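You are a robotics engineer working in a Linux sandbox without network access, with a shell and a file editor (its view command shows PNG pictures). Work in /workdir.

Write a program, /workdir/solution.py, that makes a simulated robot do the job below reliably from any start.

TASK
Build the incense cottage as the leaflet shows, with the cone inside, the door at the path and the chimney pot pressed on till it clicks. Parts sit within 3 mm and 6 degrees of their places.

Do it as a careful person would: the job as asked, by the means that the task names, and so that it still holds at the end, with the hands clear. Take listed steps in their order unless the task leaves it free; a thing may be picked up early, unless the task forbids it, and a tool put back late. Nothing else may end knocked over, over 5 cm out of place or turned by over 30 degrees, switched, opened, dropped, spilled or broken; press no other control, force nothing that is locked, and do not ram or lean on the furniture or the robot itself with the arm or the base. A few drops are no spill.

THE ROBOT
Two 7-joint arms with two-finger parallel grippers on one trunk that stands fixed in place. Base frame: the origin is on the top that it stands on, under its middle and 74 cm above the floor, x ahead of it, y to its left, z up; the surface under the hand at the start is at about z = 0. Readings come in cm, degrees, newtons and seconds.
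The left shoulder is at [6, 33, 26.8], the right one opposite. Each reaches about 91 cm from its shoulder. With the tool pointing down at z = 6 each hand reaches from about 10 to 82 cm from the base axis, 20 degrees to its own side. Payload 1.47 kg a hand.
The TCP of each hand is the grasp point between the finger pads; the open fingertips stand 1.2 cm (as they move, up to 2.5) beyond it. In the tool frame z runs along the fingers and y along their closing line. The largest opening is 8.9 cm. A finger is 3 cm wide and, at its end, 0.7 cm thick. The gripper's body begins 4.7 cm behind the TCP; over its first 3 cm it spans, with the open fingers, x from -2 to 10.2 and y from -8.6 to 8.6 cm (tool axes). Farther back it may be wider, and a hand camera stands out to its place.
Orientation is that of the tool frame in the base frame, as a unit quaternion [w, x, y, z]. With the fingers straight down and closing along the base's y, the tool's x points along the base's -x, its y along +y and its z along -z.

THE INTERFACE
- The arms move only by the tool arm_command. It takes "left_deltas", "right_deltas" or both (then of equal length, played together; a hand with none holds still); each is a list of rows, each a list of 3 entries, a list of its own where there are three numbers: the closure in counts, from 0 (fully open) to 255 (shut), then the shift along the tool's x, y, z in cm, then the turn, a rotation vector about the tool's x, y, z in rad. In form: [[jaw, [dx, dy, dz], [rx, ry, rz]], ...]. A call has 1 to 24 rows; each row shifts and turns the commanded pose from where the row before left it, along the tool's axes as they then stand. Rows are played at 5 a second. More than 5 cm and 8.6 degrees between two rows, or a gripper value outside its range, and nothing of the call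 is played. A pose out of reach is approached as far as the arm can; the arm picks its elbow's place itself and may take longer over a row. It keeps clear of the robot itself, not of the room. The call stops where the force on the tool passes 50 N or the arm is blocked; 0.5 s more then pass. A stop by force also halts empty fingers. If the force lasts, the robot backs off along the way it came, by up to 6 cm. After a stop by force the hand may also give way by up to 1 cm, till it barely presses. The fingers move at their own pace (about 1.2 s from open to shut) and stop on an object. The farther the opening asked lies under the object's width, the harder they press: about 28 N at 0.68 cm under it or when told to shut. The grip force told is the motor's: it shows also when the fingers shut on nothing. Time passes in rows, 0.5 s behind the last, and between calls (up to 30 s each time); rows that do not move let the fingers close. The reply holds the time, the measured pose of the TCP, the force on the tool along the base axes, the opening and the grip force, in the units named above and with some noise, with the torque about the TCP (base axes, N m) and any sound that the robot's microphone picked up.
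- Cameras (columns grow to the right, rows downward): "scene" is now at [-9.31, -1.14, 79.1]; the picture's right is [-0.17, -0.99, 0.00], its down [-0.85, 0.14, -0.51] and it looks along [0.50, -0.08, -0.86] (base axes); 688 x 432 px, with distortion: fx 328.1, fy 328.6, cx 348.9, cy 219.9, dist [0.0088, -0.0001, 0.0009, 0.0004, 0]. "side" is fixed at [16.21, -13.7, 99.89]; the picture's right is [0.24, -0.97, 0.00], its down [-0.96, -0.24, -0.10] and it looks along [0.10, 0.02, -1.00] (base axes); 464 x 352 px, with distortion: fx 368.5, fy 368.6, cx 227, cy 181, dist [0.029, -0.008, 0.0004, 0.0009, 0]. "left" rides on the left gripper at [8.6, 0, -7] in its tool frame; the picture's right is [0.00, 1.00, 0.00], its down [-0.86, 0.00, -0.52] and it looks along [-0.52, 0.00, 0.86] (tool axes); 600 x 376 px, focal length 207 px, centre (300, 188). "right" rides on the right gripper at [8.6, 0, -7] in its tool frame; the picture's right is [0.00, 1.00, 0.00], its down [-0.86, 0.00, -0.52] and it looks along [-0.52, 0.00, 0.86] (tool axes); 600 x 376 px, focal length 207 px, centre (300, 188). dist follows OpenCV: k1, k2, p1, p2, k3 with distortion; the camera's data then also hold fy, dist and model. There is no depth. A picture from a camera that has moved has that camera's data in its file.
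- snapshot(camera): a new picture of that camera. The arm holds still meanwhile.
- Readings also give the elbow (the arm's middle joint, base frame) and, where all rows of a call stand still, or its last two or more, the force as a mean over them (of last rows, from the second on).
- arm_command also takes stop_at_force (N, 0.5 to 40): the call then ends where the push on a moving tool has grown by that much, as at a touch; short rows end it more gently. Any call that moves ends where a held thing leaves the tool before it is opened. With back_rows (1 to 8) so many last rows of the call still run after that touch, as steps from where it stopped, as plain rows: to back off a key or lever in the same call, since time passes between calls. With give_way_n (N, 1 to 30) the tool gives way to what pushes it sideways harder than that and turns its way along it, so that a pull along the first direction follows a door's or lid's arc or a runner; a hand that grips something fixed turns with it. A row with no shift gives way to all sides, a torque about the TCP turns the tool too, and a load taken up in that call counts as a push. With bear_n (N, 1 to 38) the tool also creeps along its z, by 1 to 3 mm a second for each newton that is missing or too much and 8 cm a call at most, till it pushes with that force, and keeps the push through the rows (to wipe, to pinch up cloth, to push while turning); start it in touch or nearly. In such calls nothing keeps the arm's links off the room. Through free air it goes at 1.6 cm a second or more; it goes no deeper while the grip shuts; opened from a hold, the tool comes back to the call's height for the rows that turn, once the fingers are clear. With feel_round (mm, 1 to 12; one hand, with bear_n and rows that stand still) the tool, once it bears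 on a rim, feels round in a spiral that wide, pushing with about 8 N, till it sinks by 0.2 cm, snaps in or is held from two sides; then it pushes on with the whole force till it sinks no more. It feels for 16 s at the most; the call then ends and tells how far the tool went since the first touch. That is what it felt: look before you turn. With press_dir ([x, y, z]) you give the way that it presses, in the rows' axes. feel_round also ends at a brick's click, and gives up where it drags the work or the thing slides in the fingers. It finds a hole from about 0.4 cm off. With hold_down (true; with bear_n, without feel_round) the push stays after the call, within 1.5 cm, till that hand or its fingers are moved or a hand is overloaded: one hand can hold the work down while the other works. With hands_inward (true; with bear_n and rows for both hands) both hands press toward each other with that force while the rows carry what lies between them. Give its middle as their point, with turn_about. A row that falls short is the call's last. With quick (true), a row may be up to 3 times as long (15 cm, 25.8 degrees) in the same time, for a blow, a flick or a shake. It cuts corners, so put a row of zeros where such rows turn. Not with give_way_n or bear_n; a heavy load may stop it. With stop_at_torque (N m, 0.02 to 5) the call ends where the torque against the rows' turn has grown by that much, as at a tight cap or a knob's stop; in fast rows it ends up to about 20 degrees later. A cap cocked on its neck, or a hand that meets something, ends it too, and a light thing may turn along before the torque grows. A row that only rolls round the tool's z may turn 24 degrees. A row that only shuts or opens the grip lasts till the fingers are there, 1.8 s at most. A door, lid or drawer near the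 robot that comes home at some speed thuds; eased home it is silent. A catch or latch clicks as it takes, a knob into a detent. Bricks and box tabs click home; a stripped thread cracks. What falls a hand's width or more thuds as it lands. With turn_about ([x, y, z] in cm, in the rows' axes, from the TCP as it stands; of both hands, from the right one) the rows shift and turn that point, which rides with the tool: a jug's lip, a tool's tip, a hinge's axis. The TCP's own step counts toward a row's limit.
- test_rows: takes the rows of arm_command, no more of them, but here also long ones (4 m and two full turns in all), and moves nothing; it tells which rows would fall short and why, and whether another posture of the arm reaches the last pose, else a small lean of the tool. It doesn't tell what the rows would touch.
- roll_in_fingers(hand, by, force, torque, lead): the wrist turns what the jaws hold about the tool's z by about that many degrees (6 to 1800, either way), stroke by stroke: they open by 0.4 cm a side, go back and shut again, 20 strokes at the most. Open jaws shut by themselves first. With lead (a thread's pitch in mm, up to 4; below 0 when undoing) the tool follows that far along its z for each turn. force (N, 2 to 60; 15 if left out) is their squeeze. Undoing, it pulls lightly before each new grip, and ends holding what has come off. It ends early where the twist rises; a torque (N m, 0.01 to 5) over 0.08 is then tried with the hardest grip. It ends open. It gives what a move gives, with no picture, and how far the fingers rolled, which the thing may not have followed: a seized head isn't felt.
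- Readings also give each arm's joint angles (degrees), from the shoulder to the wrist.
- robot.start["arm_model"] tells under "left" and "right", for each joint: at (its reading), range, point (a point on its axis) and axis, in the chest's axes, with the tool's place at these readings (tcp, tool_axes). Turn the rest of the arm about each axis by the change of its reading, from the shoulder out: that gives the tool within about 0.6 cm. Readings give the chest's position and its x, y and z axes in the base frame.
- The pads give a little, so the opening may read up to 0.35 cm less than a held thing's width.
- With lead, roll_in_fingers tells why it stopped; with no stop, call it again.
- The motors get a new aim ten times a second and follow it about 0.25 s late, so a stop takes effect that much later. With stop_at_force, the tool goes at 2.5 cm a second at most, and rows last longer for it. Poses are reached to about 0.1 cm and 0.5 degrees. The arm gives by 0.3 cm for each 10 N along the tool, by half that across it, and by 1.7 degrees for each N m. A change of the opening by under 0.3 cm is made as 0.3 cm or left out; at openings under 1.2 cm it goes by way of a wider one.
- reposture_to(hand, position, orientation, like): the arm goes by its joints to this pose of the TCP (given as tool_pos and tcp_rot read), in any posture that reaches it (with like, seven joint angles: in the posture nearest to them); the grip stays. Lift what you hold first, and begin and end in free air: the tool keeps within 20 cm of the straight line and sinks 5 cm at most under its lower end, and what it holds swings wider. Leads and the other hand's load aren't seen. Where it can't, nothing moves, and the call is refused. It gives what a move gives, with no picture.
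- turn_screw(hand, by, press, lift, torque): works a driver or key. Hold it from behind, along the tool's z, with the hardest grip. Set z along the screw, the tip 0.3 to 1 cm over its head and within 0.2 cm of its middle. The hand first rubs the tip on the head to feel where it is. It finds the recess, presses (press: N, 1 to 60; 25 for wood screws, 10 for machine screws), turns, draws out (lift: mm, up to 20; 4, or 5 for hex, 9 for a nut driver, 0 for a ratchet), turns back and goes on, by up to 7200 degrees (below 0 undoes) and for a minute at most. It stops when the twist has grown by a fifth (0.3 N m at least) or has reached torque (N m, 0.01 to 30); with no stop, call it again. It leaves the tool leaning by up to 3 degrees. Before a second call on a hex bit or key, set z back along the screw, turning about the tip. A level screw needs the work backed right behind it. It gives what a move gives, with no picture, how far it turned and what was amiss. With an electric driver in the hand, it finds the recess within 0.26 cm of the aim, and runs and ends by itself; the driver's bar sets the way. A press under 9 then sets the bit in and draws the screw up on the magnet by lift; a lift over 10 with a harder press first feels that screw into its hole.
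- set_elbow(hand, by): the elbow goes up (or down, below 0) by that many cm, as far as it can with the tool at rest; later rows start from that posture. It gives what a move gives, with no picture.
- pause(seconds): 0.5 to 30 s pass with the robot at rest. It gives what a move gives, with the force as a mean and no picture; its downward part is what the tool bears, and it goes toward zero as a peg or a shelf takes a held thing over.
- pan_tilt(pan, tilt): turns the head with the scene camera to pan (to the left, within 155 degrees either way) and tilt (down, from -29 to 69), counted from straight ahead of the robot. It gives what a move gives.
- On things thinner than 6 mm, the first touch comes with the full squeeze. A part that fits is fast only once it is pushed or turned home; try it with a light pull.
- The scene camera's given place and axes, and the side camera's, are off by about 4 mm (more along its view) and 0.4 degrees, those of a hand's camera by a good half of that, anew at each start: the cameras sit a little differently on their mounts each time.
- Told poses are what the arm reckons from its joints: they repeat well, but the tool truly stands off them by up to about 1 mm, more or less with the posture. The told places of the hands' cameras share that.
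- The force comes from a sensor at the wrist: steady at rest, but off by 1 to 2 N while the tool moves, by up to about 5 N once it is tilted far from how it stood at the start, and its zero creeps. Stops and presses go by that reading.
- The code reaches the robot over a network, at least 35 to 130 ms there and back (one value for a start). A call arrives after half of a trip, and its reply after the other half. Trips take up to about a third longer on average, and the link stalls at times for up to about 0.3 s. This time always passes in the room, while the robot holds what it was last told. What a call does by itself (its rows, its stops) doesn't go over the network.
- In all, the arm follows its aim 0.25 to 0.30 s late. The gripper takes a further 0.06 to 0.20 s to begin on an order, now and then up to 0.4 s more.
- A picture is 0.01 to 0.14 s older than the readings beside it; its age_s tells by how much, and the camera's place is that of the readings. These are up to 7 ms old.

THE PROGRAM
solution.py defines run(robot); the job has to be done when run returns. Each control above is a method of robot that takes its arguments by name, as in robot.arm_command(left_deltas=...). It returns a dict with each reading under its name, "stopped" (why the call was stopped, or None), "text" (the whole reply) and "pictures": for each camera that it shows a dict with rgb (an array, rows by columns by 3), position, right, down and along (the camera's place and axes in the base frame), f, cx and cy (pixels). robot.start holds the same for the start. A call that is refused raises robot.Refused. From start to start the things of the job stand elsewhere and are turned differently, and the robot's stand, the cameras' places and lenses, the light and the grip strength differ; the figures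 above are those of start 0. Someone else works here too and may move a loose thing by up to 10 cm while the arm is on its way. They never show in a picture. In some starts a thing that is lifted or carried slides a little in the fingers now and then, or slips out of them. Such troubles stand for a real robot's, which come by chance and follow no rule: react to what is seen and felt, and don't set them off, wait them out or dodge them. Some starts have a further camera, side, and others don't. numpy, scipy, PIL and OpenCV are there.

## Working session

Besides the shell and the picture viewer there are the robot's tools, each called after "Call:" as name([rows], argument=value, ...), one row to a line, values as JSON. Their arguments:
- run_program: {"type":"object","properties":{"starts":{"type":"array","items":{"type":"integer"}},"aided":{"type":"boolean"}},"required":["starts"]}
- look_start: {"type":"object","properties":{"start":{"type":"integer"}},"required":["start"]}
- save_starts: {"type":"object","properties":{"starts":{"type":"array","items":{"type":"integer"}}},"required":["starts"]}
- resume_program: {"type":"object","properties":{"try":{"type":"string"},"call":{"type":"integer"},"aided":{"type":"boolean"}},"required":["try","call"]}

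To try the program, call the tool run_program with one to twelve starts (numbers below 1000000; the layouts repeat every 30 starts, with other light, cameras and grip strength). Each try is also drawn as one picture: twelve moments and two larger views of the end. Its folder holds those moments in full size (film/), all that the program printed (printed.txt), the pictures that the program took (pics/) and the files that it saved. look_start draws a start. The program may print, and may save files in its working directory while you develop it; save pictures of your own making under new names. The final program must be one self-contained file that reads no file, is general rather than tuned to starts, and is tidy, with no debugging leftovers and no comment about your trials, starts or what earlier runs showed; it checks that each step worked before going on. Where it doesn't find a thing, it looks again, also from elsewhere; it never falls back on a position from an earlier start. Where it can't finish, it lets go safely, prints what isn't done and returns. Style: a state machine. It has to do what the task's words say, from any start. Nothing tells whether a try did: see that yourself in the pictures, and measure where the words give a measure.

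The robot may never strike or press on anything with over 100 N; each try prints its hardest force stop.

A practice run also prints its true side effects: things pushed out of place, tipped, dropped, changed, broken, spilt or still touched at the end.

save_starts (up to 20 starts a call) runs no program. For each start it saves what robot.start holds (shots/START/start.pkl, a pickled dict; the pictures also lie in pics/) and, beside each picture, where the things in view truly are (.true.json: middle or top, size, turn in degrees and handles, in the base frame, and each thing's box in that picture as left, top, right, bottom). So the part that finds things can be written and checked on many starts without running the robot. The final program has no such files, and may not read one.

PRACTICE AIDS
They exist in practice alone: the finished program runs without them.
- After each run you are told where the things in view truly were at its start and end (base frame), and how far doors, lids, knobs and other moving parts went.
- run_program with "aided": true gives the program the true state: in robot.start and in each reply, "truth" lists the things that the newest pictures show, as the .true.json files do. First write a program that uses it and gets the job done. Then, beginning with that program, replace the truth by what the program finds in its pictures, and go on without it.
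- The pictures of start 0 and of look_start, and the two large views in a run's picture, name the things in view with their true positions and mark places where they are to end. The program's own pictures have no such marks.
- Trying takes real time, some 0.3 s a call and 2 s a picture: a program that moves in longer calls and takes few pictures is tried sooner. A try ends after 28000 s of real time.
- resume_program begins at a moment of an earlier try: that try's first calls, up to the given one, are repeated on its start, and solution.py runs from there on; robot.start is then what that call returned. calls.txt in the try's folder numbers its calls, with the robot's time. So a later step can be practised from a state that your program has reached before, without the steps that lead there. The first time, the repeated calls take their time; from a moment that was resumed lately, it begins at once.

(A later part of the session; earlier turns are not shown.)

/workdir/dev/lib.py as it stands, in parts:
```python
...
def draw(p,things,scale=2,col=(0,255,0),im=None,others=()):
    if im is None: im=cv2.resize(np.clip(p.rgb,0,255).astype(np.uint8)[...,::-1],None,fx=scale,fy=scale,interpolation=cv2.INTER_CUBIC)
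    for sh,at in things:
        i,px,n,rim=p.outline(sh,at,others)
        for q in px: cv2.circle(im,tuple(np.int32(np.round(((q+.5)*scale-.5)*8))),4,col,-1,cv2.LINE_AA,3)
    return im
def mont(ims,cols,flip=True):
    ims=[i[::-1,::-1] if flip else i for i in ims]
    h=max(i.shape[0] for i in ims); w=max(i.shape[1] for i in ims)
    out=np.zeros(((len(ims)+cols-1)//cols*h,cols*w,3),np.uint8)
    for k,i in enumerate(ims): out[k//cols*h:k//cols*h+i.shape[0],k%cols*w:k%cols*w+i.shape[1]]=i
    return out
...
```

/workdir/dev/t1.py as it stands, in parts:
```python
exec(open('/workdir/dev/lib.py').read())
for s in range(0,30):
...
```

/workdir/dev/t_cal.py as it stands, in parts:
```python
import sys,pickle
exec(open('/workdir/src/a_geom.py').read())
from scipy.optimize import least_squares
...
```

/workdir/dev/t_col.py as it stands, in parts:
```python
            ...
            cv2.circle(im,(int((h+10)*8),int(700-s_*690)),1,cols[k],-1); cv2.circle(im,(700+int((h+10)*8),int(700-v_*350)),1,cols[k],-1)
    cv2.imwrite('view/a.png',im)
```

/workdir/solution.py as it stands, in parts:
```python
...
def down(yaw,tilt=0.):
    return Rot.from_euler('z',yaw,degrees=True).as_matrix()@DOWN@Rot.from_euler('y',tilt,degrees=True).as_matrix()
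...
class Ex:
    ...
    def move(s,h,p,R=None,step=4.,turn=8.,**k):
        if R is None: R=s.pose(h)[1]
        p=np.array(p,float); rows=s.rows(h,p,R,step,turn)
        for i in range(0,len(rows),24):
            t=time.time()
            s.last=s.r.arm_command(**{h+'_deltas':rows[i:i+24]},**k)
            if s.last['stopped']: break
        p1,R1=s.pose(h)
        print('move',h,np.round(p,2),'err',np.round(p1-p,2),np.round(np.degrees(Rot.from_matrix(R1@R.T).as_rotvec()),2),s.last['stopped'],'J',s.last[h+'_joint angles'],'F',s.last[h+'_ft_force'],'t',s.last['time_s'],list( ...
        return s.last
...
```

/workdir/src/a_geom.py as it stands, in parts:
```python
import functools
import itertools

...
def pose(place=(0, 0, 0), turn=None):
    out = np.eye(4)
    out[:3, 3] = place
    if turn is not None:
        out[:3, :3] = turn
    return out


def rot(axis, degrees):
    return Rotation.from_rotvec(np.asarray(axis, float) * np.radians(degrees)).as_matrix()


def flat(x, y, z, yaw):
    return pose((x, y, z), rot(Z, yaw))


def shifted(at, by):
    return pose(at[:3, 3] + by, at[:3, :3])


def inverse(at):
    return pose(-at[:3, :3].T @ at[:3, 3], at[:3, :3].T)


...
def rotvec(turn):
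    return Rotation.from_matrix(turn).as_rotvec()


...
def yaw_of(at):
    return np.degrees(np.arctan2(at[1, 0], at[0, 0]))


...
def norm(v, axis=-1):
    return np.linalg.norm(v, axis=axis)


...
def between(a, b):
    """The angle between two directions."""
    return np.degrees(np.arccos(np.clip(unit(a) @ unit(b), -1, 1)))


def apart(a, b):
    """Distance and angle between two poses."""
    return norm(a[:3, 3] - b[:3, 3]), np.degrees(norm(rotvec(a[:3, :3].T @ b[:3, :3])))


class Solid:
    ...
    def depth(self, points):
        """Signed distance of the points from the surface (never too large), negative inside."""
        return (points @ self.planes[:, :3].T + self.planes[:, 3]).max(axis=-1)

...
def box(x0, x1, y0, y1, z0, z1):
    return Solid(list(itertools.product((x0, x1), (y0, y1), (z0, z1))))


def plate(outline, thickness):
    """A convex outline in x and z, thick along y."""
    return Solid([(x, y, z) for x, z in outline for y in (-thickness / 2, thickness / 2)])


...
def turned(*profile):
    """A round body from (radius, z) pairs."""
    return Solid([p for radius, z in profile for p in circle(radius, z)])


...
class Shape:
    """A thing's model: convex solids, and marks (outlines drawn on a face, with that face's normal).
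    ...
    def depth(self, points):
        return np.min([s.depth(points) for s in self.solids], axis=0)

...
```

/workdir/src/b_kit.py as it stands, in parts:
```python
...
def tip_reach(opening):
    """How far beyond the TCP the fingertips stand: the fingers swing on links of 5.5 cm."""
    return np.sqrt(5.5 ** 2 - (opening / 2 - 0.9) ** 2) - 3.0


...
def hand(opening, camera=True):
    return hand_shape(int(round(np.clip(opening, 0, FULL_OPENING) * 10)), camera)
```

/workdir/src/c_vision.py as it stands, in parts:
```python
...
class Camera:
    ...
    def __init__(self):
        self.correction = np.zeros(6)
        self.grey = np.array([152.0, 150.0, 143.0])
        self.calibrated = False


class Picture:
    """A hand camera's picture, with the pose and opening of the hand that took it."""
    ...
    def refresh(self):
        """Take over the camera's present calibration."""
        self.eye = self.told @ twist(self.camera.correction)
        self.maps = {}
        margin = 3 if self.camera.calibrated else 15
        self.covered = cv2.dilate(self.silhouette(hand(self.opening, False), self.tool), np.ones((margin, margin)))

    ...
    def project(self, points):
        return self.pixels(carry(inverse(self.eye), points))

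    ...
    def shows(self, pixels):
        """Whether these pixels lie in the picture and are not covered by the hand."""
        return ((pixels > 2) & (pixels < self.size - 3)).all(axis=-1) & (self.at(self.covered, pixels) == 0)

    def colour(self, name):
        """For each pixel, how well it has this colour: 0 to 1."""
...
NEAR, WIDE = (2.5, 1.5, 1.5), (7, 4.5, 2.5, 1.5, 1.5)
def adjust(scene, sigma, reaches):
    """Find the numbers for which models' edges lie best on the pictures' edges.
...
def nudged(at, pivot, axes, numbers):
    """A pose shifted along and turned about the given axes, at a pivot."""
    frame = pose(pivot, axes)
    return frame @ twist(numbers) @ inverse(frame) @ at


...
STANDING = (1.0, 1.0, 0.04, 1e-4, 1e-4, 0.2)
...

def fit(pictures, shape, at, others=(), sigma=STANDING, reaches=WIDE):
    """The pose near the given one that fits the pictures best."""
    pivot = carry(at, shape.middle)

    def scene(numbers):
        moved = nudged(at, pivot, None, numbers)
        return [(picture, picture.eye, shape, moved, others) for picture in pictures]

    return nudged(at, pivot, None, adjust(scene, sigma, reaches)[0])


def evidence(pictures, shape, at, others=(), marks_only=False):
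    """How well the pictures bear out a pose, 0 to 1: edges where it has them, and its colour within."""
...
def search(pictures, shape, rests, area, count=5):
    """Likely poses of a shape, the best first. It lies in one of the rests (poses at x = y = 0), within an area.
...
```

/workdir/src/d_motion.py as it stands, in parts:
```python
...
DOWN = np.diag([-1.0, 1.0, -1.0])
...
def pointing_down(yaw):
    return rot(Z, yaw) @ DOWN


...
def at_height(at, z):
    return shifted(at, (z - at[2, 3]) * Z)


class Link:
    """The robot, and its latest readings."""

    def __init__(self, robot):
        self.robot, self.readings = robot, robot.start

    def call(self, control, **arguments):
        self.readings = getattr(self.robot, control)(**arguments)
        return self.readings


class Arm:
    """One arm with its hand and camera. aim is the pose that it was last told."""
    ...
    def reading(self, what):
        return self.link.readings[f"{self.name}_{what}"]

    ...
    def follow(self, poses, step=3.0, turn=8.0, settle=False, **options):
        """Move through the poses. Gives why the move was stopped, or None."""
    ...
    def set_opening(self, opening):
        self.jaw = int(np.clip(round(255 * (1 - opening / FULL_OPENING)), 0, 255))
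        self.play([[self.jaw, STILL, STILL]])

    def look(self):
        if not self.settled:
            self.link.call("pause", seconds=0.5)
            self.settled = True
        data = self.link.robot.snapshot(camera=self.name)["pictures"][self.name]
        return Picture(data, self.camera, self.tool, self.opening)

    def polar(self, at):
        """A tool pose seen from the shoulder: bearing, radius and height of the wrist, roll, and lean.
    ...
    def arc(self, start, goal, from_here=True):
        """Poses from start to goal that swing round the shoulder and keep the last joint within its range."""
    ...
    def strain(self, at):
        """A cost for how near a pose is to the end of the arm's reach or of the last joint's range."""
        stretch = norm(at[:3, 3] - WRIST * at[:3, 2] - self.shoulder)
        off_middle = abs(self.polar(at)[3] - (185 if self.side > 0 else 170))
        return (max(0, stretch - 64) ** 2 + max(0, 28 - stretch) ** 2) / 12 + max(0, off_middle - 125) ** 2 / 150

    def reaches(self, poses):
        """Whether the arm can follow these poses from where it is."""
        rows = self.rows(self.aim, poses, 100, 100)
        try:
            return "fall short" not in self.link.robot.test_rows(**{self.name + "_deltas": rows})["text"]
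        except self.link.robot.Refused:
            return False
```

```bash
cd /workdir && cat > src/e_bench.py <<'E'


# ----------------------------------------------------------------- the bench

class Thing:
    """A thing on the bench. It looks the same after a turn by period; at is its pose, where that is known."""

    def __init__(self, name, shape, period):
        self.name, self.shape, self.period = name, shape, period
        self.at = None

    def spins(self, step=None):
        return [flat(0, 0, 0, yaw) for yaw in range(0, 360, step or self.period)]

    def rests(self):
        """The poses in which it may be found standing, at x = y = 0."""
        return [flat(0, 0, RACK_TOP if self.shape in PLATES else 0, yaw) for yaw in range(0, min(self.period, 180), 10)]


class Part(Thing):
    """A part, with its seat on its host. It is gripped across width, the fingertips at the height tips."""

    def __init__(self, name, shape, period, host, seat, width, tips, hover):
        super().__init__(name, shape, period)
        self.host, self.seat, self.width, self.tips, self.hover = host, seat, width, tips, hover
        self.placed = False

    @property
    def goal(self):
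        return self.host.at @ self.seat


PLATES = (WINDOW_WALL, DOOR_WALL, END_WALL, TALL_FIR, SHORT_FIR)
ROUND = 10
LEAFLET = Shape(None, [plate([(0, 0), (12, 26.5), (20, 26.5), (20, 0)], 140)], step=6)
UNKNOWN = Shape(None, [box(-30, 30, 0, 40, 0, 12)], step=6)
POLE = Shape(None, [turned((8, 0), (8, 19)), box(-12, 3, -3, 3, 0, 60)], step=4)
COLUMN = Shape(None, [turned((6.4, 0), (6.4, 1.5)), turned((5.2, 0), (5.2, 30))], step=3)
ROBOT = [(POLE, pose()), (COLUMN, pose((6, 33, 0))), (COLUMN, pose((6, -33, 0)))]
FOUND = 0.66


def recognise(pictures, shape, guesses, others):
    """The best pose that a fit from one of the guesses gives, or None if the pictures bear out none."""
    best, best_score = None, FOUND
    for guess in guesses:
        at = fit(pictures, shape, guess, others)
        score = evidence(pictures, shape, at, others)
        if score > best_score:
            best, best_score = at, score
    return best


class Bench:
    """What is known of the things on the bench. The parts are listed in the leaflet's order."""

    def __init__(self):
        self.base = base = Thing("base", BASE, 360)
        self.racks = [Thing("rack", RACK, 180), Thing("rack", RACK, 180)]
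        self.leaflet_foot = None
        x, y = HOUSE

        def on_base(name, shape, u, v, yaw, tips=3.9, hover=2.0):
            return Part(name, shape, 180, base, flat(u, v, BASE_TOP, yaw), THICK, tips, hover)

        cup = Part("burner cup", CUP, ROUND, base, flat(x, y, BASE_TOP - 0.75, 0), 2.78, 0.95, 2.0)
        roof = Part("roof", ROOF, 180, base, flat(x, y, BASE_TOP + WALL_HEIGHT - 0.6, 0), 2.6, 4.5, 2.0)
        self.parts = [
            cup,
            Part("incense cone", CONE, ROUND, cup, flat(0, 0, 1.35, 0), 1.42, 1.05, 2.0),
            on_base("two-window wall", WINDOW_WALL, x, y + 3.55, 0),
            on_base("outer end wall", END_WALL, x - 4.77, y, 90, hover=8.2),
            on_base("inner end wall", END_WALL, x + 4.77, y, 90, hover=8.2),
            on_base("door wall", DOOR_WALL, x, y - 3.55, 0, hover=8.2),
            roof,
            Part("chimney pot", POT, ROUND, roof, flat(0, 0, 6.4, 0), 2.4, 0.4, 2.0),
            on_base("short fir", SHORT_FIR, 7.6, -2.5, 0, tips=2.6),
            on_base("tall fir", TALL_FIR, 6.8, 4.0, 0, tips=4.4)]

    def known(self, *but):
        """Shape and pose of each thing whose pose is known, but for some."""
        return [(thing.shape, thing.at) for thing in [self.base, *self.racks, *self.parts]
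                if thing.at is not None and thing not in but]

    def obstacles(self, *but):
        return self.known(*but) + ([(LEAFLET, pose((self.leaflet_foot, 0, 0)))] if self.leaflet_foot else [])

    def unknown(self):
        """The stretches of bench on both sides of the kit, where other things may stand."""
        ys = np.concatenate([carry(at, shape.corners)[:, 1] for shape, at in self.known()])
        return [(UNKNOWN, flat(30, ys.max() + 2, 0, 0)), (UNKNOWN, flat(30, ys.min() - 2, 0, 180))]

    def move(self, thing, at):
        """Note a thing's new pose; the parts that are built onto it go along."""
        for part in self.parts:
            if part.placed and part.host is thing:
                self.move(part, at @ inverse(thing.at) @ part.at)
        thing.at = at

    def refit(self, thing, pictures):
        """Look for a thing near its last pose. Gives whether it is there."""
        at = recognise(pictures, thing.shape, [thing.at], self.known(thing))
        if at is not None:
            self.move(thing, at)
        return at is not None

    def area(self):
        return (-2, (self.leaflet_foot or 64) + 1), (-62, 38)

    def is_free(self, thing, at):
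        """Whether no other thing of that colour is known to be at this pose."""
        return all(shape.colour != thing.shape.colour or shape is BASE
                   or norm(carry(at, thing.shape.middle) - carry(other, shape.middle)) > 2
                   for shape, other in self.known(thing))

    def find(self, thing, pictures):
        """Look for a thing near its last pose, then in the racks, then anywhere. Gives whether it was found."""
        def in_racks():
            return [rack.at @ pose((0, y, RACK_TOP)) for rack in self.racks for y in (-5.2, 0, 5.2)
                    if rack.at is not None and thing.shape in PLATES]

        def anywhere():
            return [at @ spin for at in search(pictures, thing.shape, thing.rests(), self.area())
                    for spin in (thing.spins(180) if thing.period == 360 else [pose()])]

        if thing.at is not None and self.refit(thing, pictures):
            return True
        for guesses in (in_racks, anywhere):
            at = recognise(pictures, thing.shape, [g for g in guesses() if self.is_free(thing, g)], self.known(thing))
            if at is not None and self.is_free(thing, at):
                self.move(thing, at)
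                return True
        return False

    def find_leaflet(self, pictures):
        """The leaflet's foot is where the bench turns pale, beyond the base."""
        xs = np.arange(carry(self.base.at, BASE.corners)[:, 0].max() + 2, 70, 0.25)
        points = np.array([[(x, self.base.at[1, 3] + y, 0) for y in range(-12, 13)] for x in xs])
        pale, seen = 0, 0
        for picture in pictures:
            pixels = picture.project(points)
            pale = pale + (picture.at(picture.colour("pale"), pixels) * picture.shows(pixels)).sum(axis=1)
            seen = seen + picture.shows(pixels).sum(axis=1)
        beyond = np.flatnonzero(pale > 0.4 * seen + 1)
        self.leaflet_foot = xs[beyond[0]] if len(beyond) else xs[-1]
E
cat > src/f_plan.py <<'E'


# ------------------------------------------------------------------ planning

ROOMY = 2.0


def gap(shape, at, other, other_at):
    """About how far two things are apart, up to ROOMY."""
    least = ROOMY
    if norm(carry(at, shape.middle) - carry(other_at, other.middle)) < shape.radius + other.radius + ROOMY:
        for a, b, a_in_b in ((shape, other, inverse(other_at) @ at), (other, shape, inverse(at) @ other_at)):
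            points = carry(a_in_b, a.skin)
            near = ((points > b.corners.min(axis=0) - ROOMY) & (points < b.corners.max(axis=0) + ROOMY)).all(axis=1)
            least = b.depth(points[near]).min(initial=least)
    return least


class Grasp:
    """A way to hold a part: the tool's pose in the part's frame, and the opening with which it comes and goes."""

    def __init__(self, part, spin, tilt):
        self.tilt, self.width = tilt, part.width
        self.opening = part.width + (1.6 if part.period == ROUND else 2.0)
        axes = spin[:3, :3] @ DOWN @ rot(Y, tilt)
        slope = abs(axes[2, 0])
        from_corner = min(1.5, 0.2 / max(slope, 0.01))
        tip = np.array([-np.sign(axes[2, 0]) * (1.5 - from_corner), 0, tip_reach(part.width)])
        self.tool = pose((part.tips + from_corner * slope) * Z - axes @ tip, axes)


def grasps(part):
    return [Grasp(part, spin, tilt) for tilt in (0, 15, -15, 30, -30, 45, -45)
            for spin in part.spins({ROUND: 20, 180: 90 if part.shape is ROOF else 180}[part.period])]


class Planner:
    """Chooses hand and grasp for a part, and ways that keep clear of the things on the bench."""

    def __init__(self, bench):
        self.bench = bench

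    def crowding(self, tool, opening, part, under=None):
        """A cost for how near the hand comes to other things; it may come close to what the part stands on."""
        shape, cost = hand(opening), 0
        if carry(tool, shape.corners)[:, 2].min() < 0.05:
            return np.inf
        for other, at in self.bench.obstacles(part) + ROBOT:
            room = gap(shape, tool, other, at)
            if room < (0.05 if under and other is under.shape else 0.25):
                return np.inf
            cost += 0 if under and other is under.shape else 2 * (ROOMY - room) ** 2
        return cost + sum(max(0, -gap(shape, tool, *zone)) for zone in self.bench.unknown())

    def way(self, arm, start, goal, opening, load=None, from_here=True):
        """Poses from start to goal: up, across at the least height that is clear, and down.

        A load is a part and the tool's pose in its frame.
        """
        moving = [(hand(opening), pose())] + ([(load[0].shape, inverse(load[1]))] if load else [])
        obstacles = self.bench.obstacles(*(load[:1] if load else ())) + self.bench.unknown()
        lowest = max(start[2, 3], goal[2, 3])
        for z in np.arange(lowest, max(lowest, 36) + 1, 1.5):
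            across = [at_height(start, z)] + arm.arc(at_height(start, z), at_height(goal, z), from_here)
            if all(gap(shape, tool @ in_tool, *obstacle) > 1.2
                   for tool in across for shape, in_tool in moving for obstacle in obstacles):
                break
        return across + [goal]

    def ends(self, arm, part, grasp):
        """The poses in which the part may be set down with this grasp, the cheapest first, with their costs."""
        found = []
        for spin in part.spins(20 if part.period == ROUND else None):
            tool = part.goal @ spin @ grasp.tool
            found.append((arm.strain(tool), spin, tool))
        found.sort(key=lambda entry: entry[0])
        costs = [(strain + self.crowding(tool, grasp.opening, part, part.host), spin) for strain, spin, tool in found[:8]]
        return sorted((entry for entry in costs if entry[0] < np.inf), key=lambda entry: entry[0])

    def options(self, arms, part, working):
        """All workable (cost, arm, grasp, spin on the seat), the cheapest first."""
        found = []
        for arm in arms:
            for grasp in grasps(part):
                tool = part.at @ grasp.tool
                cost = arm.strain(tool) + (between(tool[:3, 2], -Z) / 12) ** 2 + (0 if arm is working else 6)
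                found.append((cost, arm, grasp, tool))
        found.sort(key=lambda entry: entry[0])
        options = []
        for cost, arm, grasp, tool in found:
            if len(options) >= 12 and cost > options[11][0]:
                break
            cost += self.crowding(tool, grasp.opening, part)
            if cost < np.inf:
                options += [(cost + end_cost, arm, grasp, spin) for end_cost, spin in self.ends(arm, part, grasp)[:1]]
                options.sort(key=lambda entry: entry[0])
        return options
E
cat > src/g_task.py <<'E'


# ------------------------------------------------------------------- the job

HIGH = 33.0
IN_HAND = (0.5, 0.02, 0.5, 0.003, 0.15, 0.003)


def raised(at, by):
    return shifted(at, by * Z)


class Builder:
    """The state machine. Each state is a method that does one step, checks it, and gives the next state."""

    def __init__(self, robot):
        self.link = Link(robot)
        self.arms = [Arm(self.link, "right"), Arm(self.link, "left")]
        self.arm = self.arms[0]
        self.bench = Bench()
        self.planner = Planner(self.bench)
        self.pictures = []
        self.part = self.grasp = self.spin = self.in_hand = None
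        self.holding = False
        self.tries = collections.Counter()

    def run(self):
        state = self.make_room
        while state:
            state = state()

    # ---- helpers

    def again(self, step, limit):
        """Count a try of this step for the present part; gives whether it is still allowed."""
        self.tries[self.part, step] += 1
        return self.tries[self.part, step] <= limit

    def way_to(self, goal):
        load = (self.part, self.in_hand) if self.holding else None
        return self.planner.way(self.arm, self.arm.aim, goal, self.arm.opening, load)

    def travel(self, goal):
        """Gives whether the hand got there."""
        stopped = self.arm.follow(self.way_to(goal), settle=True)
        distance, angle = apart(self.arm.tool, goal)
        if stopped or distance > 0.6 or angle > 3:
            log("travel failed", stopped, distance, angle)
            self.arm.aim = self.arm.tool
            return False
        return True

    def park(self, arm):
        start, goal = at_height(arm.aim, max(HIGH, arm.aim[2, 3])), pose((34, 50 * arm.side, HIGH))
        goal[:3, :3] = pointing_down(180 + 30 * arm.side)
        arm.follow([start] + arm.arc(start, goal))

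    def view_of(self, point, roll, height):
        """The tool's pose for a look down at a point, from one side."""
        x, y, _ = point - self.arm.shoulder
        axes = pointing_down(np.degrees(np.arctan2(y, x)) + roll)
        return at_height(pose(point - 3 * axes[:, 0], axes), height)

    def look_from(self, views):
        """Pictures from those of the views that the arm can take up."""
        for view in views:
            if self.arm.reaches(thin_way(self.way_to(view))) and self.travel(view):
                yield self.arm.look()

    def high_views(self):
        return [pose((x, y, HIGH), pointing_down(yaw)) for x, y, yaw in
                ((40, -12, 180), (36, -40, 170), (36, 14, 200), (34, -22, 100), (34, -2, 270))]

    def off_seat(self, part, at):
        """How far a pose is from the part's seat: distance and angle."""
        return min((apart(at, part.goal @ spin) for spin in part.spins(2 if part.period == ROUND else None)),
                   key=lambda off: off[1])

    # ---- states

    def make_room(self):
        """Lift both hands, and put the idle one aside."""
        for arm in self.arms:
            arm.follow([at_height(arm.aim, max(HIGH, arm.aim[2, 3]))])
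        self.park(self.arms[1])
        return self.find_base

    def find_base(self):
        """Look down on the bench, from one place after another, till the base shows."""
        for picture in self.look_from(self.high_views()):
            self.pictures = [picture]
            if self.bench.find(self.bench.base, self.pictures):
                return self.calibrate
        return self.give_up("the base was not found")

    def calibrate(self):
        """Look at the base from four sides, to learn how the working hand's camera sits."""
        arm, base = self.arm, self.bench.base
        rolls = sorted((50, 135, 220, 305), reverse=arm.polar(arm.aim)[3] > 180)
        pictures = list(self.look_from([self.view_of(base.at[:3, 3], roll, 17) for roll in rolls]))
        others = self.bench.known(base)
        if len(pictures) > 2:
            at = calibrate(arm.camera, pictures, base.at, others)
            score = min(evidence([picture], BASE, at, others) for picture in pictures)
            log("calibrated", arm.name, arm.camera.correction.round(3), arm.camera.grey, score)
            if score > FOUND:
                self.bench.move(base, at)
                for picture in self.pictures:
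                    picture.refresh()
                self.pictures += pictures
                return self.find_parts
        arm.camera.__init__()
        return self.find_base if self.again("calibrate", 3) else self.give_up("the camera could not be calibrated")

    def find_parts(self):
        """Find the racks and all loose parts, in the pictures at hand or else in further ones."""
        bench, further = self.bench, self.look_from(self.high_views())
        if bench.leaflet_foot is None:
            bench.find_leaflet(self.pictures)
        missing = bench.racks + [part for part in bench.parts if not part.placed]
        while True:
            missing = [thing for thing in missing if not self.pictures or not bench.find(thing, self.pictures)]
            picture = next(further, None) if missing else None
            if picture is None:
                break
            self.pictures.append(picture)
        for thing in missing:
            thing.at = None
        self.pictures = []
        return self.choose

    def choose(self):
        """Take up the next part in the leaflet's order."""
        self.part = next((part for part in self.bench.parts if not part.placed), None)
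        if self.part is None:
            return self.finish
        if not self.again("choose", 6):
            return self.give_up(f"the {self.part.name} could not be put in place")
        return self.find_parts if self.part.at is None else self.plan

    def plan(self):
        """Choose a hand and a grasp that serve both where the part is and where it goes."""
        part = self.part
        for cost, arm, grasp, spin in self.planner.options(self.arms, part, self.arm)[:20]:
            pick, place = part.at @ grasp.tool, part.goal @ spin @ grasp.tool
            over = raised(pick, self.rise(part))
            poses = thin_way(self.planner.way(arm, arm.aim, over, grasp.opening)) + [pick] + thin_way(
                self.planner.way(arm, over, raised(place, part.hover), part.width, (part, grasp.tool), False)) + [place]
            ok = arm.reaches(poses)
            log("option", arm.name, round(cost, 1), "tilt", grasp.tilt, "rolls", arm.polar(pick)[3].round(), arm.polar(place)[3].round(), ok)
            if ok:
                self.grasp, self.spin = grasp, spin
                return self.approach if arm is self.arm else functools.partial(self.change_hands, arm)
        return self.give_up(f"no hand reaches the {part.name}")

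    def change_hands(self, arm):
        self.park(self.arm)
        self.arm = arm
        return self.approach if arm.camera.calibrated else self.calibrate

    @staticmethod
    def rise(part):
        """How far over its grasp the hand is clear of a part."""
        return part.shape.corners[:, 2].max() - part.tips + 2.5

    def approach(self):
        """Hover over the part and measure it from there."""
        part, arm = self.part, self.arm
        if not self.travel(raised(part.at @ self.grasp.tool, self.rise(part))):
            return self.choose
        arm.set_opening(self.grasp.opening)
        before = part.at
        if not self.bench.refit(part, [arm.look()]):
            return self.find_parts
        if part.period == ROUND:
            part.at = pose(part.at[:3, 3], before[:3, :3])
        log("approach moved", apart(before, part.at))
        return self.take if apart(before, part.at)[0] < 0.6 else self.choose

    def take(self):
        """Go down round the part, grip it and lift it."""
        part, arm = self.part, self.arm
        pick = part.at @ self.grasp.tool
        over = raised(pick, self.rise(part))
        arm.follow([over], settle=True)
        stopped = arm.follow([pick], step=0.4, settle=True, stop_at_force=6)
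        if not stopped:
            self.in_hand = inverse(part.at) @ arm.tool
            arm.set_opening(0)
            log("gripped", arm.opening, arm.reading("ft_force"))
            if -0.45 < arm.opening - self.grasp.width < 0.25:
                self.holding = True
                arm.follow([raised(pick, 1.5)], step=0.5)
                return self.carry
            arm.set_opening(self.grasp.opening)
        log("take failed", stopped)
        arm.follow([over])
        return self.find_parts

    def still_holds(self):
        self.holding = self.arm.opening > self.grasp.width - 0.55
        return self.holding

    def carry(self):
        """Bring the part to just over its seat."""
        part = self.part
        self.travel(raised(part.goal @ self.spin @ self.in_hand, part.hover))
        return self.align if self.still_holds() else self.lost

    def lost(self):
        log("LOST", self.part.name, self.link.readings["text"])
        self.arm.set_opening(FULL_OPENING)
        return self.find_parts

    def align(self):
        """Measure the seat, and how the part sits in the fingers, and bring the one over the other."""
        part, arm, bench = self.part, self.arm, self.bench
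        picture = arm.look()
        part.at = picture.tool @ inverse(self.in_hand)
        if not bench.refit(part.host, [picture]):
            return self.give_up("the seat is not seen")
        held = fit([picture], part.shape, part.at, (), IN_HAND, WIDE, picture.tool[:3, :3])
        log("in hand", (picture.tool[:3, :3].T @ (held[:3, 3] - part.at[:3, 3])).round(3),
            np.degrees(picture.tool[:3, :3].T @ rotvec(held[:3, :3] @ part.at[:3, :3].T)).round(2),
            evidence([picture], part.shape, held), evidence([picture], part.shape, part.at))
        arm.follow([raised(part.goal @ self.spin @ self.in_hand, part.hover)], settle=True)
        return self.insert

    def insert(self):
        """Lower the part till it touches, and check that it went in."""
        part, arm = self.part, self.arm
        place = part.goal @ self.spin @ self.in_hand
        stopped = arm.follow([raised(place, -0.3)], step=0.18, stop_at_force=4)
        short = arm.tool[2, 3] - place[2, 3]
        log("insert", stopped, "short", round(short, 3), "xy", (arm.tool[:2, 3] - place[:2, 3]).round(3), arm.reading("ft_force"), arm.reading("wrist_torque"))
        if not self.still_holds():
            return self.lost
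        if part.shape is POT:
            return self.press
        if short < 0.3:
            return self.release
        arm.follow([raised(place, part.hover)], settle=True)
        return self.align if self.again("insert", 4) else self.give_up(f"the {part.name} does not go in")

    def press(self):
        """Press the pot on till it clicks."""
        part, arm = self.part, self.arm
        place = part.goal @ self.spin @ self.in_hand
        stopped = arm.follow([raised(place, -1.2)], step=0.1, stop_at_force=40)
        log("press", stopped, arm.tool[2, 3] - place[2, 3], {k: v for k, v in self.link.readings.items() if "left" not in k and "right" not in k and k != "truth"})
        return self.release

    def release(self):
        """Let go, draw back, and see that the part stands in its seat."""
        part, arm = self.part, self.arm
        arm.set_opening(self.grasp.opening)
        self.holding = False
        part.at = part.goal @ self.spin
        arm.follow([raised(arm.aim, self.rise(part))], step=1.5, settle=True)
        picture = arm.look()
        seen = self.bench.refit(part.host, [picture]), self.bench.refit(part, [picture])
        log("verify", seen, self.off_seat(part, part.at), evidence([picture], part.shape, part.at, self.bench.known(part)))
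        part.placed = True
        return self.choose

    def give_up(self, why):
        print("Not done:", why)
        return self.finish

    def finish(self):
        self.arm.follow([at_height(self.arm.aim, HIGH)])
        return None


def run(robot):
    Builder(robot).run()
E
python3 - <<'E'
import re
p='/workdir/src/a_geom.py'; s=open(p).read()
s=s.replace("import functools\n","import collections\nimport functools\n",1); open(p,'w').write(s)
p='/workdir/src/c_vision.py'; s=open(p).read()
s=s.replace('''def fit(pictures, shape, at, others=(), sigma=STANDING, reaches=WIDE):
    """The pose near the given one that fits the pictures best."""''','''def fit(pictures, shape, at, others=(), sigma=STANDING, reaches=WIDE, axes=None):
    """The pose near the given one that fits the pictures best. sigma is told along the axes."""''')
s=s.replace("moved = nudged(at, pivot, None, numbers)","moved = nudged(at, pivot, axes, numbers)").replace("return nudged(at, pivot, None, adjust(scene, sigma, reaches)[0])","return nudged(at, pivot, axes, adjust(scene, sigma, reaches)[0])")
open(p,'w').write(s)
p='/workdir/src/d_motion.py'; s=open(p).read()
s=s.replace('''class Link:''','''def thin_way(poses):
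    return [poses[k] for k in np.unique(np.linspace(0, len(poses) - 1, 10).round().astype(int))]


class Link:''')
open(p,'w').write(s)
E
cat > dev/footer.py <<'E'


# ---- development only
import pickle as _pickle, time as _time, traceback as _tb
_REC, _B = [], [None]
def log(*a):
    print("   ", *a)
def _show(at): return '(%.2f %.2f %.2f yaw %.1f tilt %.1f)'%(*at[:3,3],yaw_of(at),between(at[:3,2],Z))
_look = Arm.look
def _look2(self):
    if not self.settled:
        self.link.call("pause", seconds=0.5); self.settled = True
    r = self.link.robot.snapshot(camera=self.name); data = r["pictures"][self.name]; b = _B[0]
    _REC.append(dict(data={k: v for k, v in data.items()}, tool=self.tool, opening=self.opening, arm=self.name, state=b.state_name, part=b.part and b.part.name,
                     correction=self.camera.correction.copy(), grey=self.camera.grey.copy(), calibrated=self.camera.calibrated, truth=r.get("truth"),
                     in_hand=b.in_hand, things=[(t.name, None if t.at is None else t.at.copy(), getattr(t, "placed", None)) for t in [b.bench.base, *b.bench.racks, *b.bench.parts]]))
    print("    picture", len(_REC) - 1)
    return Picture(data, self.camera, self.tool, self.opening)
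Arm.look = _look2
_call = Link.call
def _call2(self, control, **a):
    r = _call(self, control, **a)
    extra = {k: v for k, v in r.items() if not k.startswith(("left", "right", "chest", "head")) and k not in ("truth", "text", "time_s", "pictures") and v}
    if extra: print("    !!", control, extra)
    return r
Link.call = _call2
def run(robot):
    b = _B[0] = Builder(robot); t0 = _time.time()
    state = b.make_room
    try:
        while state:
            b.state_name = getattr(state, "__name__", None) or state.func.__name__
            print("%6.1f %5.0f %5.0f" % (b.link.readings["time_s"], _time.time() - t0, _time.process_time()), b.state_name, b.part and b.part.name, b.arm.name)
            state = state()
            if b.state_name == "find_parts":
                for t in [b.bench.base, *b.bench.racks, *b.bench.parts]:
                    if not getattr(t, "placed", False): print("       ", t.name, None if t.at is None else _show(t.at))
                print("        leaflet", b.bench.leaflet_foot)
    except Exception:
        print("CRASH", _tb.format_exc())
    finally:
        for d in _REC:
            d["data"]["rgb"] = np.asarray(d["data"]["rgb"], np.uint8)
        _pickle.dump(_REC, open("rec.pkl", "wb"))
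E
cat > build.sh <<'E'
#!/bin/sh
cd /workdir && cat src/*.py > solution.py && if [ "$1" != final ]; then cat dev/footer.py $1 >> solution.py; fi && python3 -c "import ast;ast.parse(open('solution.py').read())"
E
chmod +x build.sh; ./build.sh; python3 -c "
import time;t=time.time();exec(open('solution.py').read());print(time.time()-t)"; df -h /workdir | tail -1
```

```text
0.7750694751739502
/dev/vda        252G  1.6G   80G   2% /
```

Call:
run_program(starts=[0], aided=true)

```text
start 0: the program ran to its end; ended at 9 s after 4 calls; force stops 0; side effects: none; picture: runs/010_start0/film.png
truly, at the start (base frame, cm): cottage base middle [32.2, -13.9, 1.2], turned -90.0 degrees; door wall middle [39.6, 11.2, 4.9], turned -108.0 degrees; two-window wall middle [44.6, 9.7, 4.9], turned -108.0 degrees; end wall middle [34.3, -31.5, 4.9], turned -88.0 degrees; end wall middle [39.5, -31.3, 4.9], turned -88.0 degrees; tall fir middle [49.5, 8.1, 6.0], turned -108.0 degrees; short fir middle [29.1, -31.6, 4.5], turned -88.0 degrees; burner cup middle [21.7, 6.9, 1.1], turned 156.0 degrees; incense cone middle [19.3, -9.2, 1.7], turned -142.0 degrees; cottage roof middle [48.2, -7.3, 3.6], turned -85.0 degrees; chimney pot middle [47.3, -24.5, 1.3], turned 158.0 degrees; cottage leaflet middle [64.9, -11.6, 13.3], turned -90.0 degrees; mould divider middle [40.4, -53.5, 4.7], turned -90.0 degrees; mould divider middle [35.8, -53.5, 4.7], turned -90.0 degrees; panel rack middle [34.3, -31.5, 1.0], turned -88.0 degrees; mould divider middle [31.2, -53.5, 4.7], turned -90.0 degrees
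truly, at the end (base frame, cm): cottage base middle [32.2, -13.9, 1.2], turned -90.0 degrees; door wall middle [39.6, 11.2, 4.9], turned -108.0 degrees; two-window wall middle [44.6, 9.7, 4.9], turned -108.0 degrees; end wall middle [34.3, -31.5, 4.9], turned -88.0 degrees; end wall middle [39.5, -31.3, 4.9], turned -88.0 degrees; tall fir middle [49.5, 8.1, 6.0], turned -108.0 degrees; short fir middle [29.1, -31.6, 4.5], turned -88.0 degrees; burner cup middle [21.7, 6.9, 1.1], turned 156.0 degrees; incense cone middle [19.3, -9.2, 1.7], turned -142.0 degrees; cottage roof middle [48.2, -7.3, 3.6], turned -85.0 degrees; chimney pot middle [47.3, -24.5, 1.3], turned 158.0 degrees; vanity slab middle [36.0, 49.0, 1.0], turned -90.0 degrees; mould divider middle [40.4, -53.5, 4.7], turned -90.0 degrees; mould divider middle [35.8, -53.5, 4.7], turned -90.0 degrees; panel rack middle [34.3, -31.5, 1.0], turned -88.0 degrees; mould divider middle [31.2, -53.5, 4.7], turned -90.0 degrees
   0.0     0     0 make_room None right
   9.0     4     0 find_base None right
CRASH Traceback (most recent call last):
  File "solution.py", line 1246, in run
    state = state()
  File "solution.py", line 1026, in find_base
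    for picture in self.look_from(self.high_views()):
                   ~~~~~~~~~~~~~~^^^^^^^^^^^^^^^^^^^
  File "solution.py", line 1003, in look_from
    if self.arm.reaches(thin_way(self.way_to(view))) and self.travel(view):
                                 ~~~~~~~~~~~^^^^^^
  File "solution.py", line 977, in way_to
    return self.planner.way(self.arm, self.arm.aim, goal, self.arm.opening, load)
           ~~~~~~~~~~~~~~~~^^^^^^^^^^^^^^^^^^^^^^^^^^^^^^^^^^^^^^^^^^^^^^^^^^^^^^
  File "solution.py", line 900, in way
    obstacles = self.bench.obstacles(*(load[:1] if load else ())) + self.bench.unknown()
                                                                    ~~~~~~~~~~~~~~~~~~^^
  File "solution.py", line 784, in unknown
    ys = np.concatenate([carry(at, shape.corners)[:, 1] for shape, at in self.known()])
ValueError: need at least one array to concatenate
```

```bash
cd /workdir && python3 - <<'E'
p='/workdir/src/e_bench.py'; s=open(p).read()
s=s.replace('''        ys = np.concatenate([carry(at, shape.corners)[:, 1] for shape, at in self.known()])
        return [(UNKNOWN, flat(30, ys.max() + 2, 0, 0)), (UNKNOWN, flat(30, ys.min() - 2, 0, 180))]''','''        ys = [y for shape, at in self.known() for y in carry(at, shape.corners)[:, 1]] or [0]
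        return [(UNKNOWN, flat(30, max(ys) + 2, 0, 0)), (UNKNOWN, flat(30, min(ys) - 2, 0, 180))]''')
open(p,'w').write(s)
E
./build.sh
```

```text
(no output)
```

Call:
run_program(starts=[0], aided=true)

```text
start 0: the program ran to its end; ended at 126 s after 55 calls; force stops 0; side effects: cottage cup is still touched; picture: runs/011_start0/film.png
truly, at the start (base frame, cm): cottage base middle [32.2, -13.9, 1.2], turned -90.0 degrees; door wall middle [39.6, 11.2, 4.9], turned -108.0 degrees; two-window wall middle [44.6, 9.7, 4.9], turned -108.0 degrees; end wall middle [34.3, -31.5, 4.9], turned -88.0 degrees; end wall middle [39.5, -31.3, 4.9], turned -88.0 degrees; tall fir middle [49.5, 8.1, 6.0], turned -108.0 degrees; short fir middle [29.1, -31.6, 4.5], turned -88.0 degrees; burner cup middle [21.7, 6.9, 1.1], turned 156.0 degrees; incense cone middle [19.3, -9.2, 1.7], turned -142.0 degrees; cottage roof middle [48.2, -7.3, 3.6], turned -85.0 degrees; chimney pot middle [47.3, -24.5, 1.3], turned 158.0 degrees; cottage leaflet middle [64.9, -11.6, 13.3], turned -90.0 degrees; mould divider middle [40.4, -53.5, 4.7], turned -90.0 degrees; mould divider middle [35.8, -53.5, 4.7], turned -90.0 degrees; panel rack middle [34.3, -31.5, 1.0], turned -88.0 degrees; mould divider middle [31.2, -53.5, 4.7], turned -90.0 degrees
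truly, at the end (base frame, cm): cottage base middle [32.2, -13.9, 1.2], turned -90.0 degrees; door wall middle [39.6, 11.2, 4.9], turned -108.0 degrees; two-window wall middle [44.6, 9.7, 4.9], turned -108.0 degrees; end wall middle [34.3, -31.5, 4.9], turned -88.0 degrees; end wall middle [39.5, -31.3, 4.9], turned -88.0 degrees; tall fir middle [49.5, 8.1, 6.0], turned -108.0 degrees; short fir middle [29.1, -31.6, 4.5], turned -88.0 degrees; burner cup middle [33.5, -10.6, 30.6], turned 64.0 degrees; incense cone middle [19.3, -9.2, 1.7], turned -142.0 degrees; cottage roof middle [48.2, -7.3, 3.6], turned -85.0 degrees; chimney pot middle [47.3, -24.5, 1.3], turned 158.0 degrees; vanity slab middle [36.0, 49.0, 1.0], turned -90.0 degrees; cotton jar middle [37.0, 32.5, 2.5], turned -90.0 degrees; toothbrush tumbler middle [47.0, 32.5, 3.9], turned -90.0 degrees; soap grid middle [26.5, 30.5, 1.1], turned -90.0 degrees; panel rack middle [34.3, -31.5, 1.0], turned -88.0 degrees
011] [0.4, -0.2, 0.2] [-0.05, 0.04, 0.0]
 107.6   122    52 align burner cup right
    picture 9
    in hand [-0.039 -0.002 -0.043] [ 0.  -2.4  0. ] 0.5333333333333333 0.4888888888888889
 109.0   124    52 insert burner cup right
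    !! arm_command {'stopped': "stopped in row 10 (right hand): the force on the tool changed by as much as was asked; the commanded pose now lies on the row's line, as far along as the tool got", 'stopped in row 10 (right hand)': "the force on the tool changed by as much as was asked; the commanded pose now lies on the row's line, as far along as the tool got"}
    insert stopped in row 10 (right hand): the force on the tool changed by as much as was asked; the commanded pose now lies on the row's line, as far along as the tool got short 0.595 xy [0.015 0.055] [0.6, -0.7, 0.0] [-0.01, 0.06, 0.0]
 113.0   128    52 align burner cup right
    picture 10
    in hand [ 0.045  0.001 -0.097] [-0.   -1.96 -0.  ] 0.6 0.5333333333333333
 114.3   130    52 insert burner cup right
    !! arm_command {'stopped': "stopped in row 10 (right hand): the force on the tool changed by as much as was asked; the commanded pose now lies on the row's line, as far along as the tool got", 'stopped in row 10 (right hand)': "the force on the tool changed by as much as was asked; the commanded pose now lies on the row's line, as far along as the tool got"}
    insert stopped in row 10 (right hand): the force on the tool changed by as much as was asked; the commanded pose now lies on the row's line, as far along as the tool got short 0.547 xy [-0.014 -0.052] [0.4, 0.3, -0.9] [-0.04, 0.06, 0.0]
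 118.3   134    52 align burner cup right
    picture 11
    in hand [ 0.008 -0.    -0.106] [ 0.01 -1.75  0.  ] 0.5777777777777777 0.43478260869565216
 119.7   136    52 insert burner cup right
    !! arm_command {'stopped': "stopped in row 11 (right hand): the force on the tool changed by as much as was asked; the commanded pose now lies on the row's line, as far along as the tool got", 'stopped in row 11 (right hand)': "the force on the tool changed by as much as was asked; the commanded pose now lies on the row's line, as far along as the tool got"}
    insert stopped in row 11 (right hand): the force on the tool changed by as much as was asked; the commanded pose now lies on the row's line, as far along as the tool got short 0.526 xy [ 0.018 -0.047] [0.5, -0.6, 0.0] [0.0, 0.07, 0.01]
Not done: the burner cup does not go in
 123.7   140    52 finish burner cup right
```

```bash
cd /workdir && cut -c1-260 runs/011_start0/printed.txt | head -70; cat > dev/shw.py <<'E'
exec(open('/workdir/dev/lib.py').read())
# usage: shw.py run "[idx]" cols scale [o]
R=load(sys.argv[1]); ims=[]
NS={'base':BASE,'rack':RACK}; NS.update({p.name:p.shape for p in Bench().parts})
for i in eval(sys.argv[2]):
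    d=R[i]; p=picture(d); sc=float(sys.argv[4])
    th=[(NS[n],at) for n,at,_ in d['things'] if at is not None] if len(sys.argv)>5 else []
    im=draw(p,[],sc)
    for t in th: im=draw(p,[t],sc,im=im,others=[o for o in th if o is not t])
    im=np.ascontiguousarray(im[::-1,::-1]); cv2.putText(im,'%d %s %s'%(i,d['state'],d['part']),(5,im.shape[0]-8),0,.5,(0,255,255),1)
    ims.append(im)
cv2.imwrite('view/a.png',mont(ims,int(sys.argv[3]),False))
E
python3 dev/shw.py 011 "range(0,12)" 3 1
```

```text
   0.0     0     0 make_room None right
   9.0     5     0 find_base None right
    picture 0
  16.2    10     1 calibrate None right
    picture 1
    picture 2
    picture 3
    picture 4
    calibrated right [-0.136 -0.256 -0.105  0.006 -0.     0.   ] [154.23111 151.56683 145.43384] 1.0
  34.2    22     1 find_parts None right
    picture 5
        base (32.16 -13.92 0.08 yaw -90.5 tilt 0.0)
        rack (44.63 9.69 -0.01 yaw 72.5 tilt 0.0)
        rack (34.24 -31.50 0.05 yaw 91.8 tilt 0.0)
        burner cup (21.65 7.02 0.00 yaw 0.8 tilt 0.0)
        incense cone (19.26 -9.18 0.03 yaw 5.3 tilt 0.0)
        two-window wall (44.65 9.67 2.08 yaw 72.5 tilt 0.0)
        outer end wall (34.25 -31.51 2.08 yaw 91.8 tilt 0.0)
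        inner end wall (39.63 11.12 2.05 yaw 72.9 tilt 0.0)
        door wall (39.43 -31.49 2.07 yaw 91.5 tilt 0.0)
        roof (48.16 -7.37 0.11 yaw 94.7 tilt 0.0)
        chimney pot (47.27 -24.64 0.04 yaw -0.2 tilt 0.0)
        short fir (29.03 -31.68 2.04 yaw 90.6 tilt 0.0)
        tall fir (49.56 8.12 2.01 yaw 74.4 tilt 0.0)
        leaflet 55.735566835985686
  71.9    91    51 choose None right
  71.9    91    51 plan burner cup right
    option right 0.0 tilt 0 rolls 292.0 231.0 True
  71.9    93    52 approach burner cup right
    picture 6
    approach moved (np.float64(0.17856841839962329), np.float64(0.0))
  85.6    99    52 take burner cup right
    gripped 2.73 [0.1, 0.1, 0.0]
  92.8   104    52 carry burner cup right
  96.8   109    52 align burner cup right
    picture 7
    in hand [ 0.063  0.003 -0.122] [-0.   -1.73  0.  ] 0.5869565217391305 0.5
  98.3   111    52 insert burner cup right
    !! arm_command {'stopped': "stopped in row 11 (right hand): the force on the tool changed by as much as was asked; the commanded pose now lies on the row's line, as far along as the tool got", 'stopped in row 11 (right hand)': "the force on the tool change
    insert stopped in row 11 (right hand): the force on the tool changed by as much as was asked; the commanded pose now lies on the row's line, as far along as the tool got short 0.455 xy [-0.017 -0.048] [0.2, 0.0, -1.2] [0.0, 0.03, 0.0]
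 102.3   115    52 align burner cup right
    picture 8
    in hand [ 0.021  0.002 -0.105] [ 0.   -1.73  0.  ] 0.5111111111111111 0.41304347826086957
 103.7   117    52 insert burner cup right
    !! arm_command {'stopped': "stopped in row 10 (right hand): the force on the tool changed by as much as was asked; the commanded pose now lies on the row's line, as far along as the tool got", 'stopped in row 10 (right hand)': "the force on the tool change
    insert stopped in row 10 (right hand): the force on the tool changed by as much as was asked; the commanded pose now lies on the row's line, as far along as the tool got short 0.523 xy [ 0.028 -0.011] [0.4, -0.2, 0.2] [-0.05, 0.04, 0.0]
 107.6   122    52 align burner cup right
    picture 9
    in hand [-0.039 -0.002 -0.043] [ 0.  -2.4  0. ] 0.5333333333333333 0.4888888888888889
 109.0   124    52 insert burner cup right
    !! arm_command {'stopped': "stopped in row 10 (right hand): the force on the tool changed by as much as was asked; the commanded pose now lies on the row's line, as far along as the tool got", 'stopped in row 10 (right hand)': "the force on the tool change
    insert stopped in row 10 (right hand): the force on the tool changed by as much as was asked; the commanded pose now lies on the row's line, as far along as the tool got short 0.595 xy [0.015 0.055] [0.6, -0.7, 0.0] [-0.01, 0.06, 0.0]
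 113.0   128    52 align burner cup right
    picture 10
    in hand [ 0.045  0.001 -0.097] [-0.   -1.96 -0.  ] 0.6 0.5333333333333333
 114.3   130    52 insert burner cup right
    !! arm_command {'stopped': "stopped in row 10 (right hand): the force on the tool changed by as much as was asked; the commanded pose now lies on the row's line, as far along as the tool got", 'stopped in row 10 (right hand)': "the force on the tool change
    insert stopped in row 10 (right hand): the force on the tool changed by as much as was asked; the commanded pose now lies on the row's line, as far along as the tool got short 0.547 xy [-0.014 -0.052] [0.4, 0.3, -0.9] [-0.04, 0.06, 0.0]
 118.3   134    52 align burner cup right
    picture 11
    in hand [ 0.008 -0.    -0.106] [ 0.01 -1.75  0.  ] 0.5777777777777777 0.43478260869565216
 119.7   136    52 insert burner cup right
    !! arm_command {'stopped': "stopped in row 11 (right hand): the force on the tool changed by as much as was asked; the commanded pose now lies on the row's line, as far along as the tool got", 'stopped in row 11 (right hand)': "the force on the tool change
    insert stopped in row 11 (right hand): the force on the tool changed by as much as was asked; the commanded pose now lies on the row's line, as far along as the tool got short 0.526 xy [ 0.018 -0.047] [0.5, -0.6, 0.0] [0.0, 0.07, 0.01]
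Not done: the burner cup does not go in
 123.7   140    52 finish burner cup right
```

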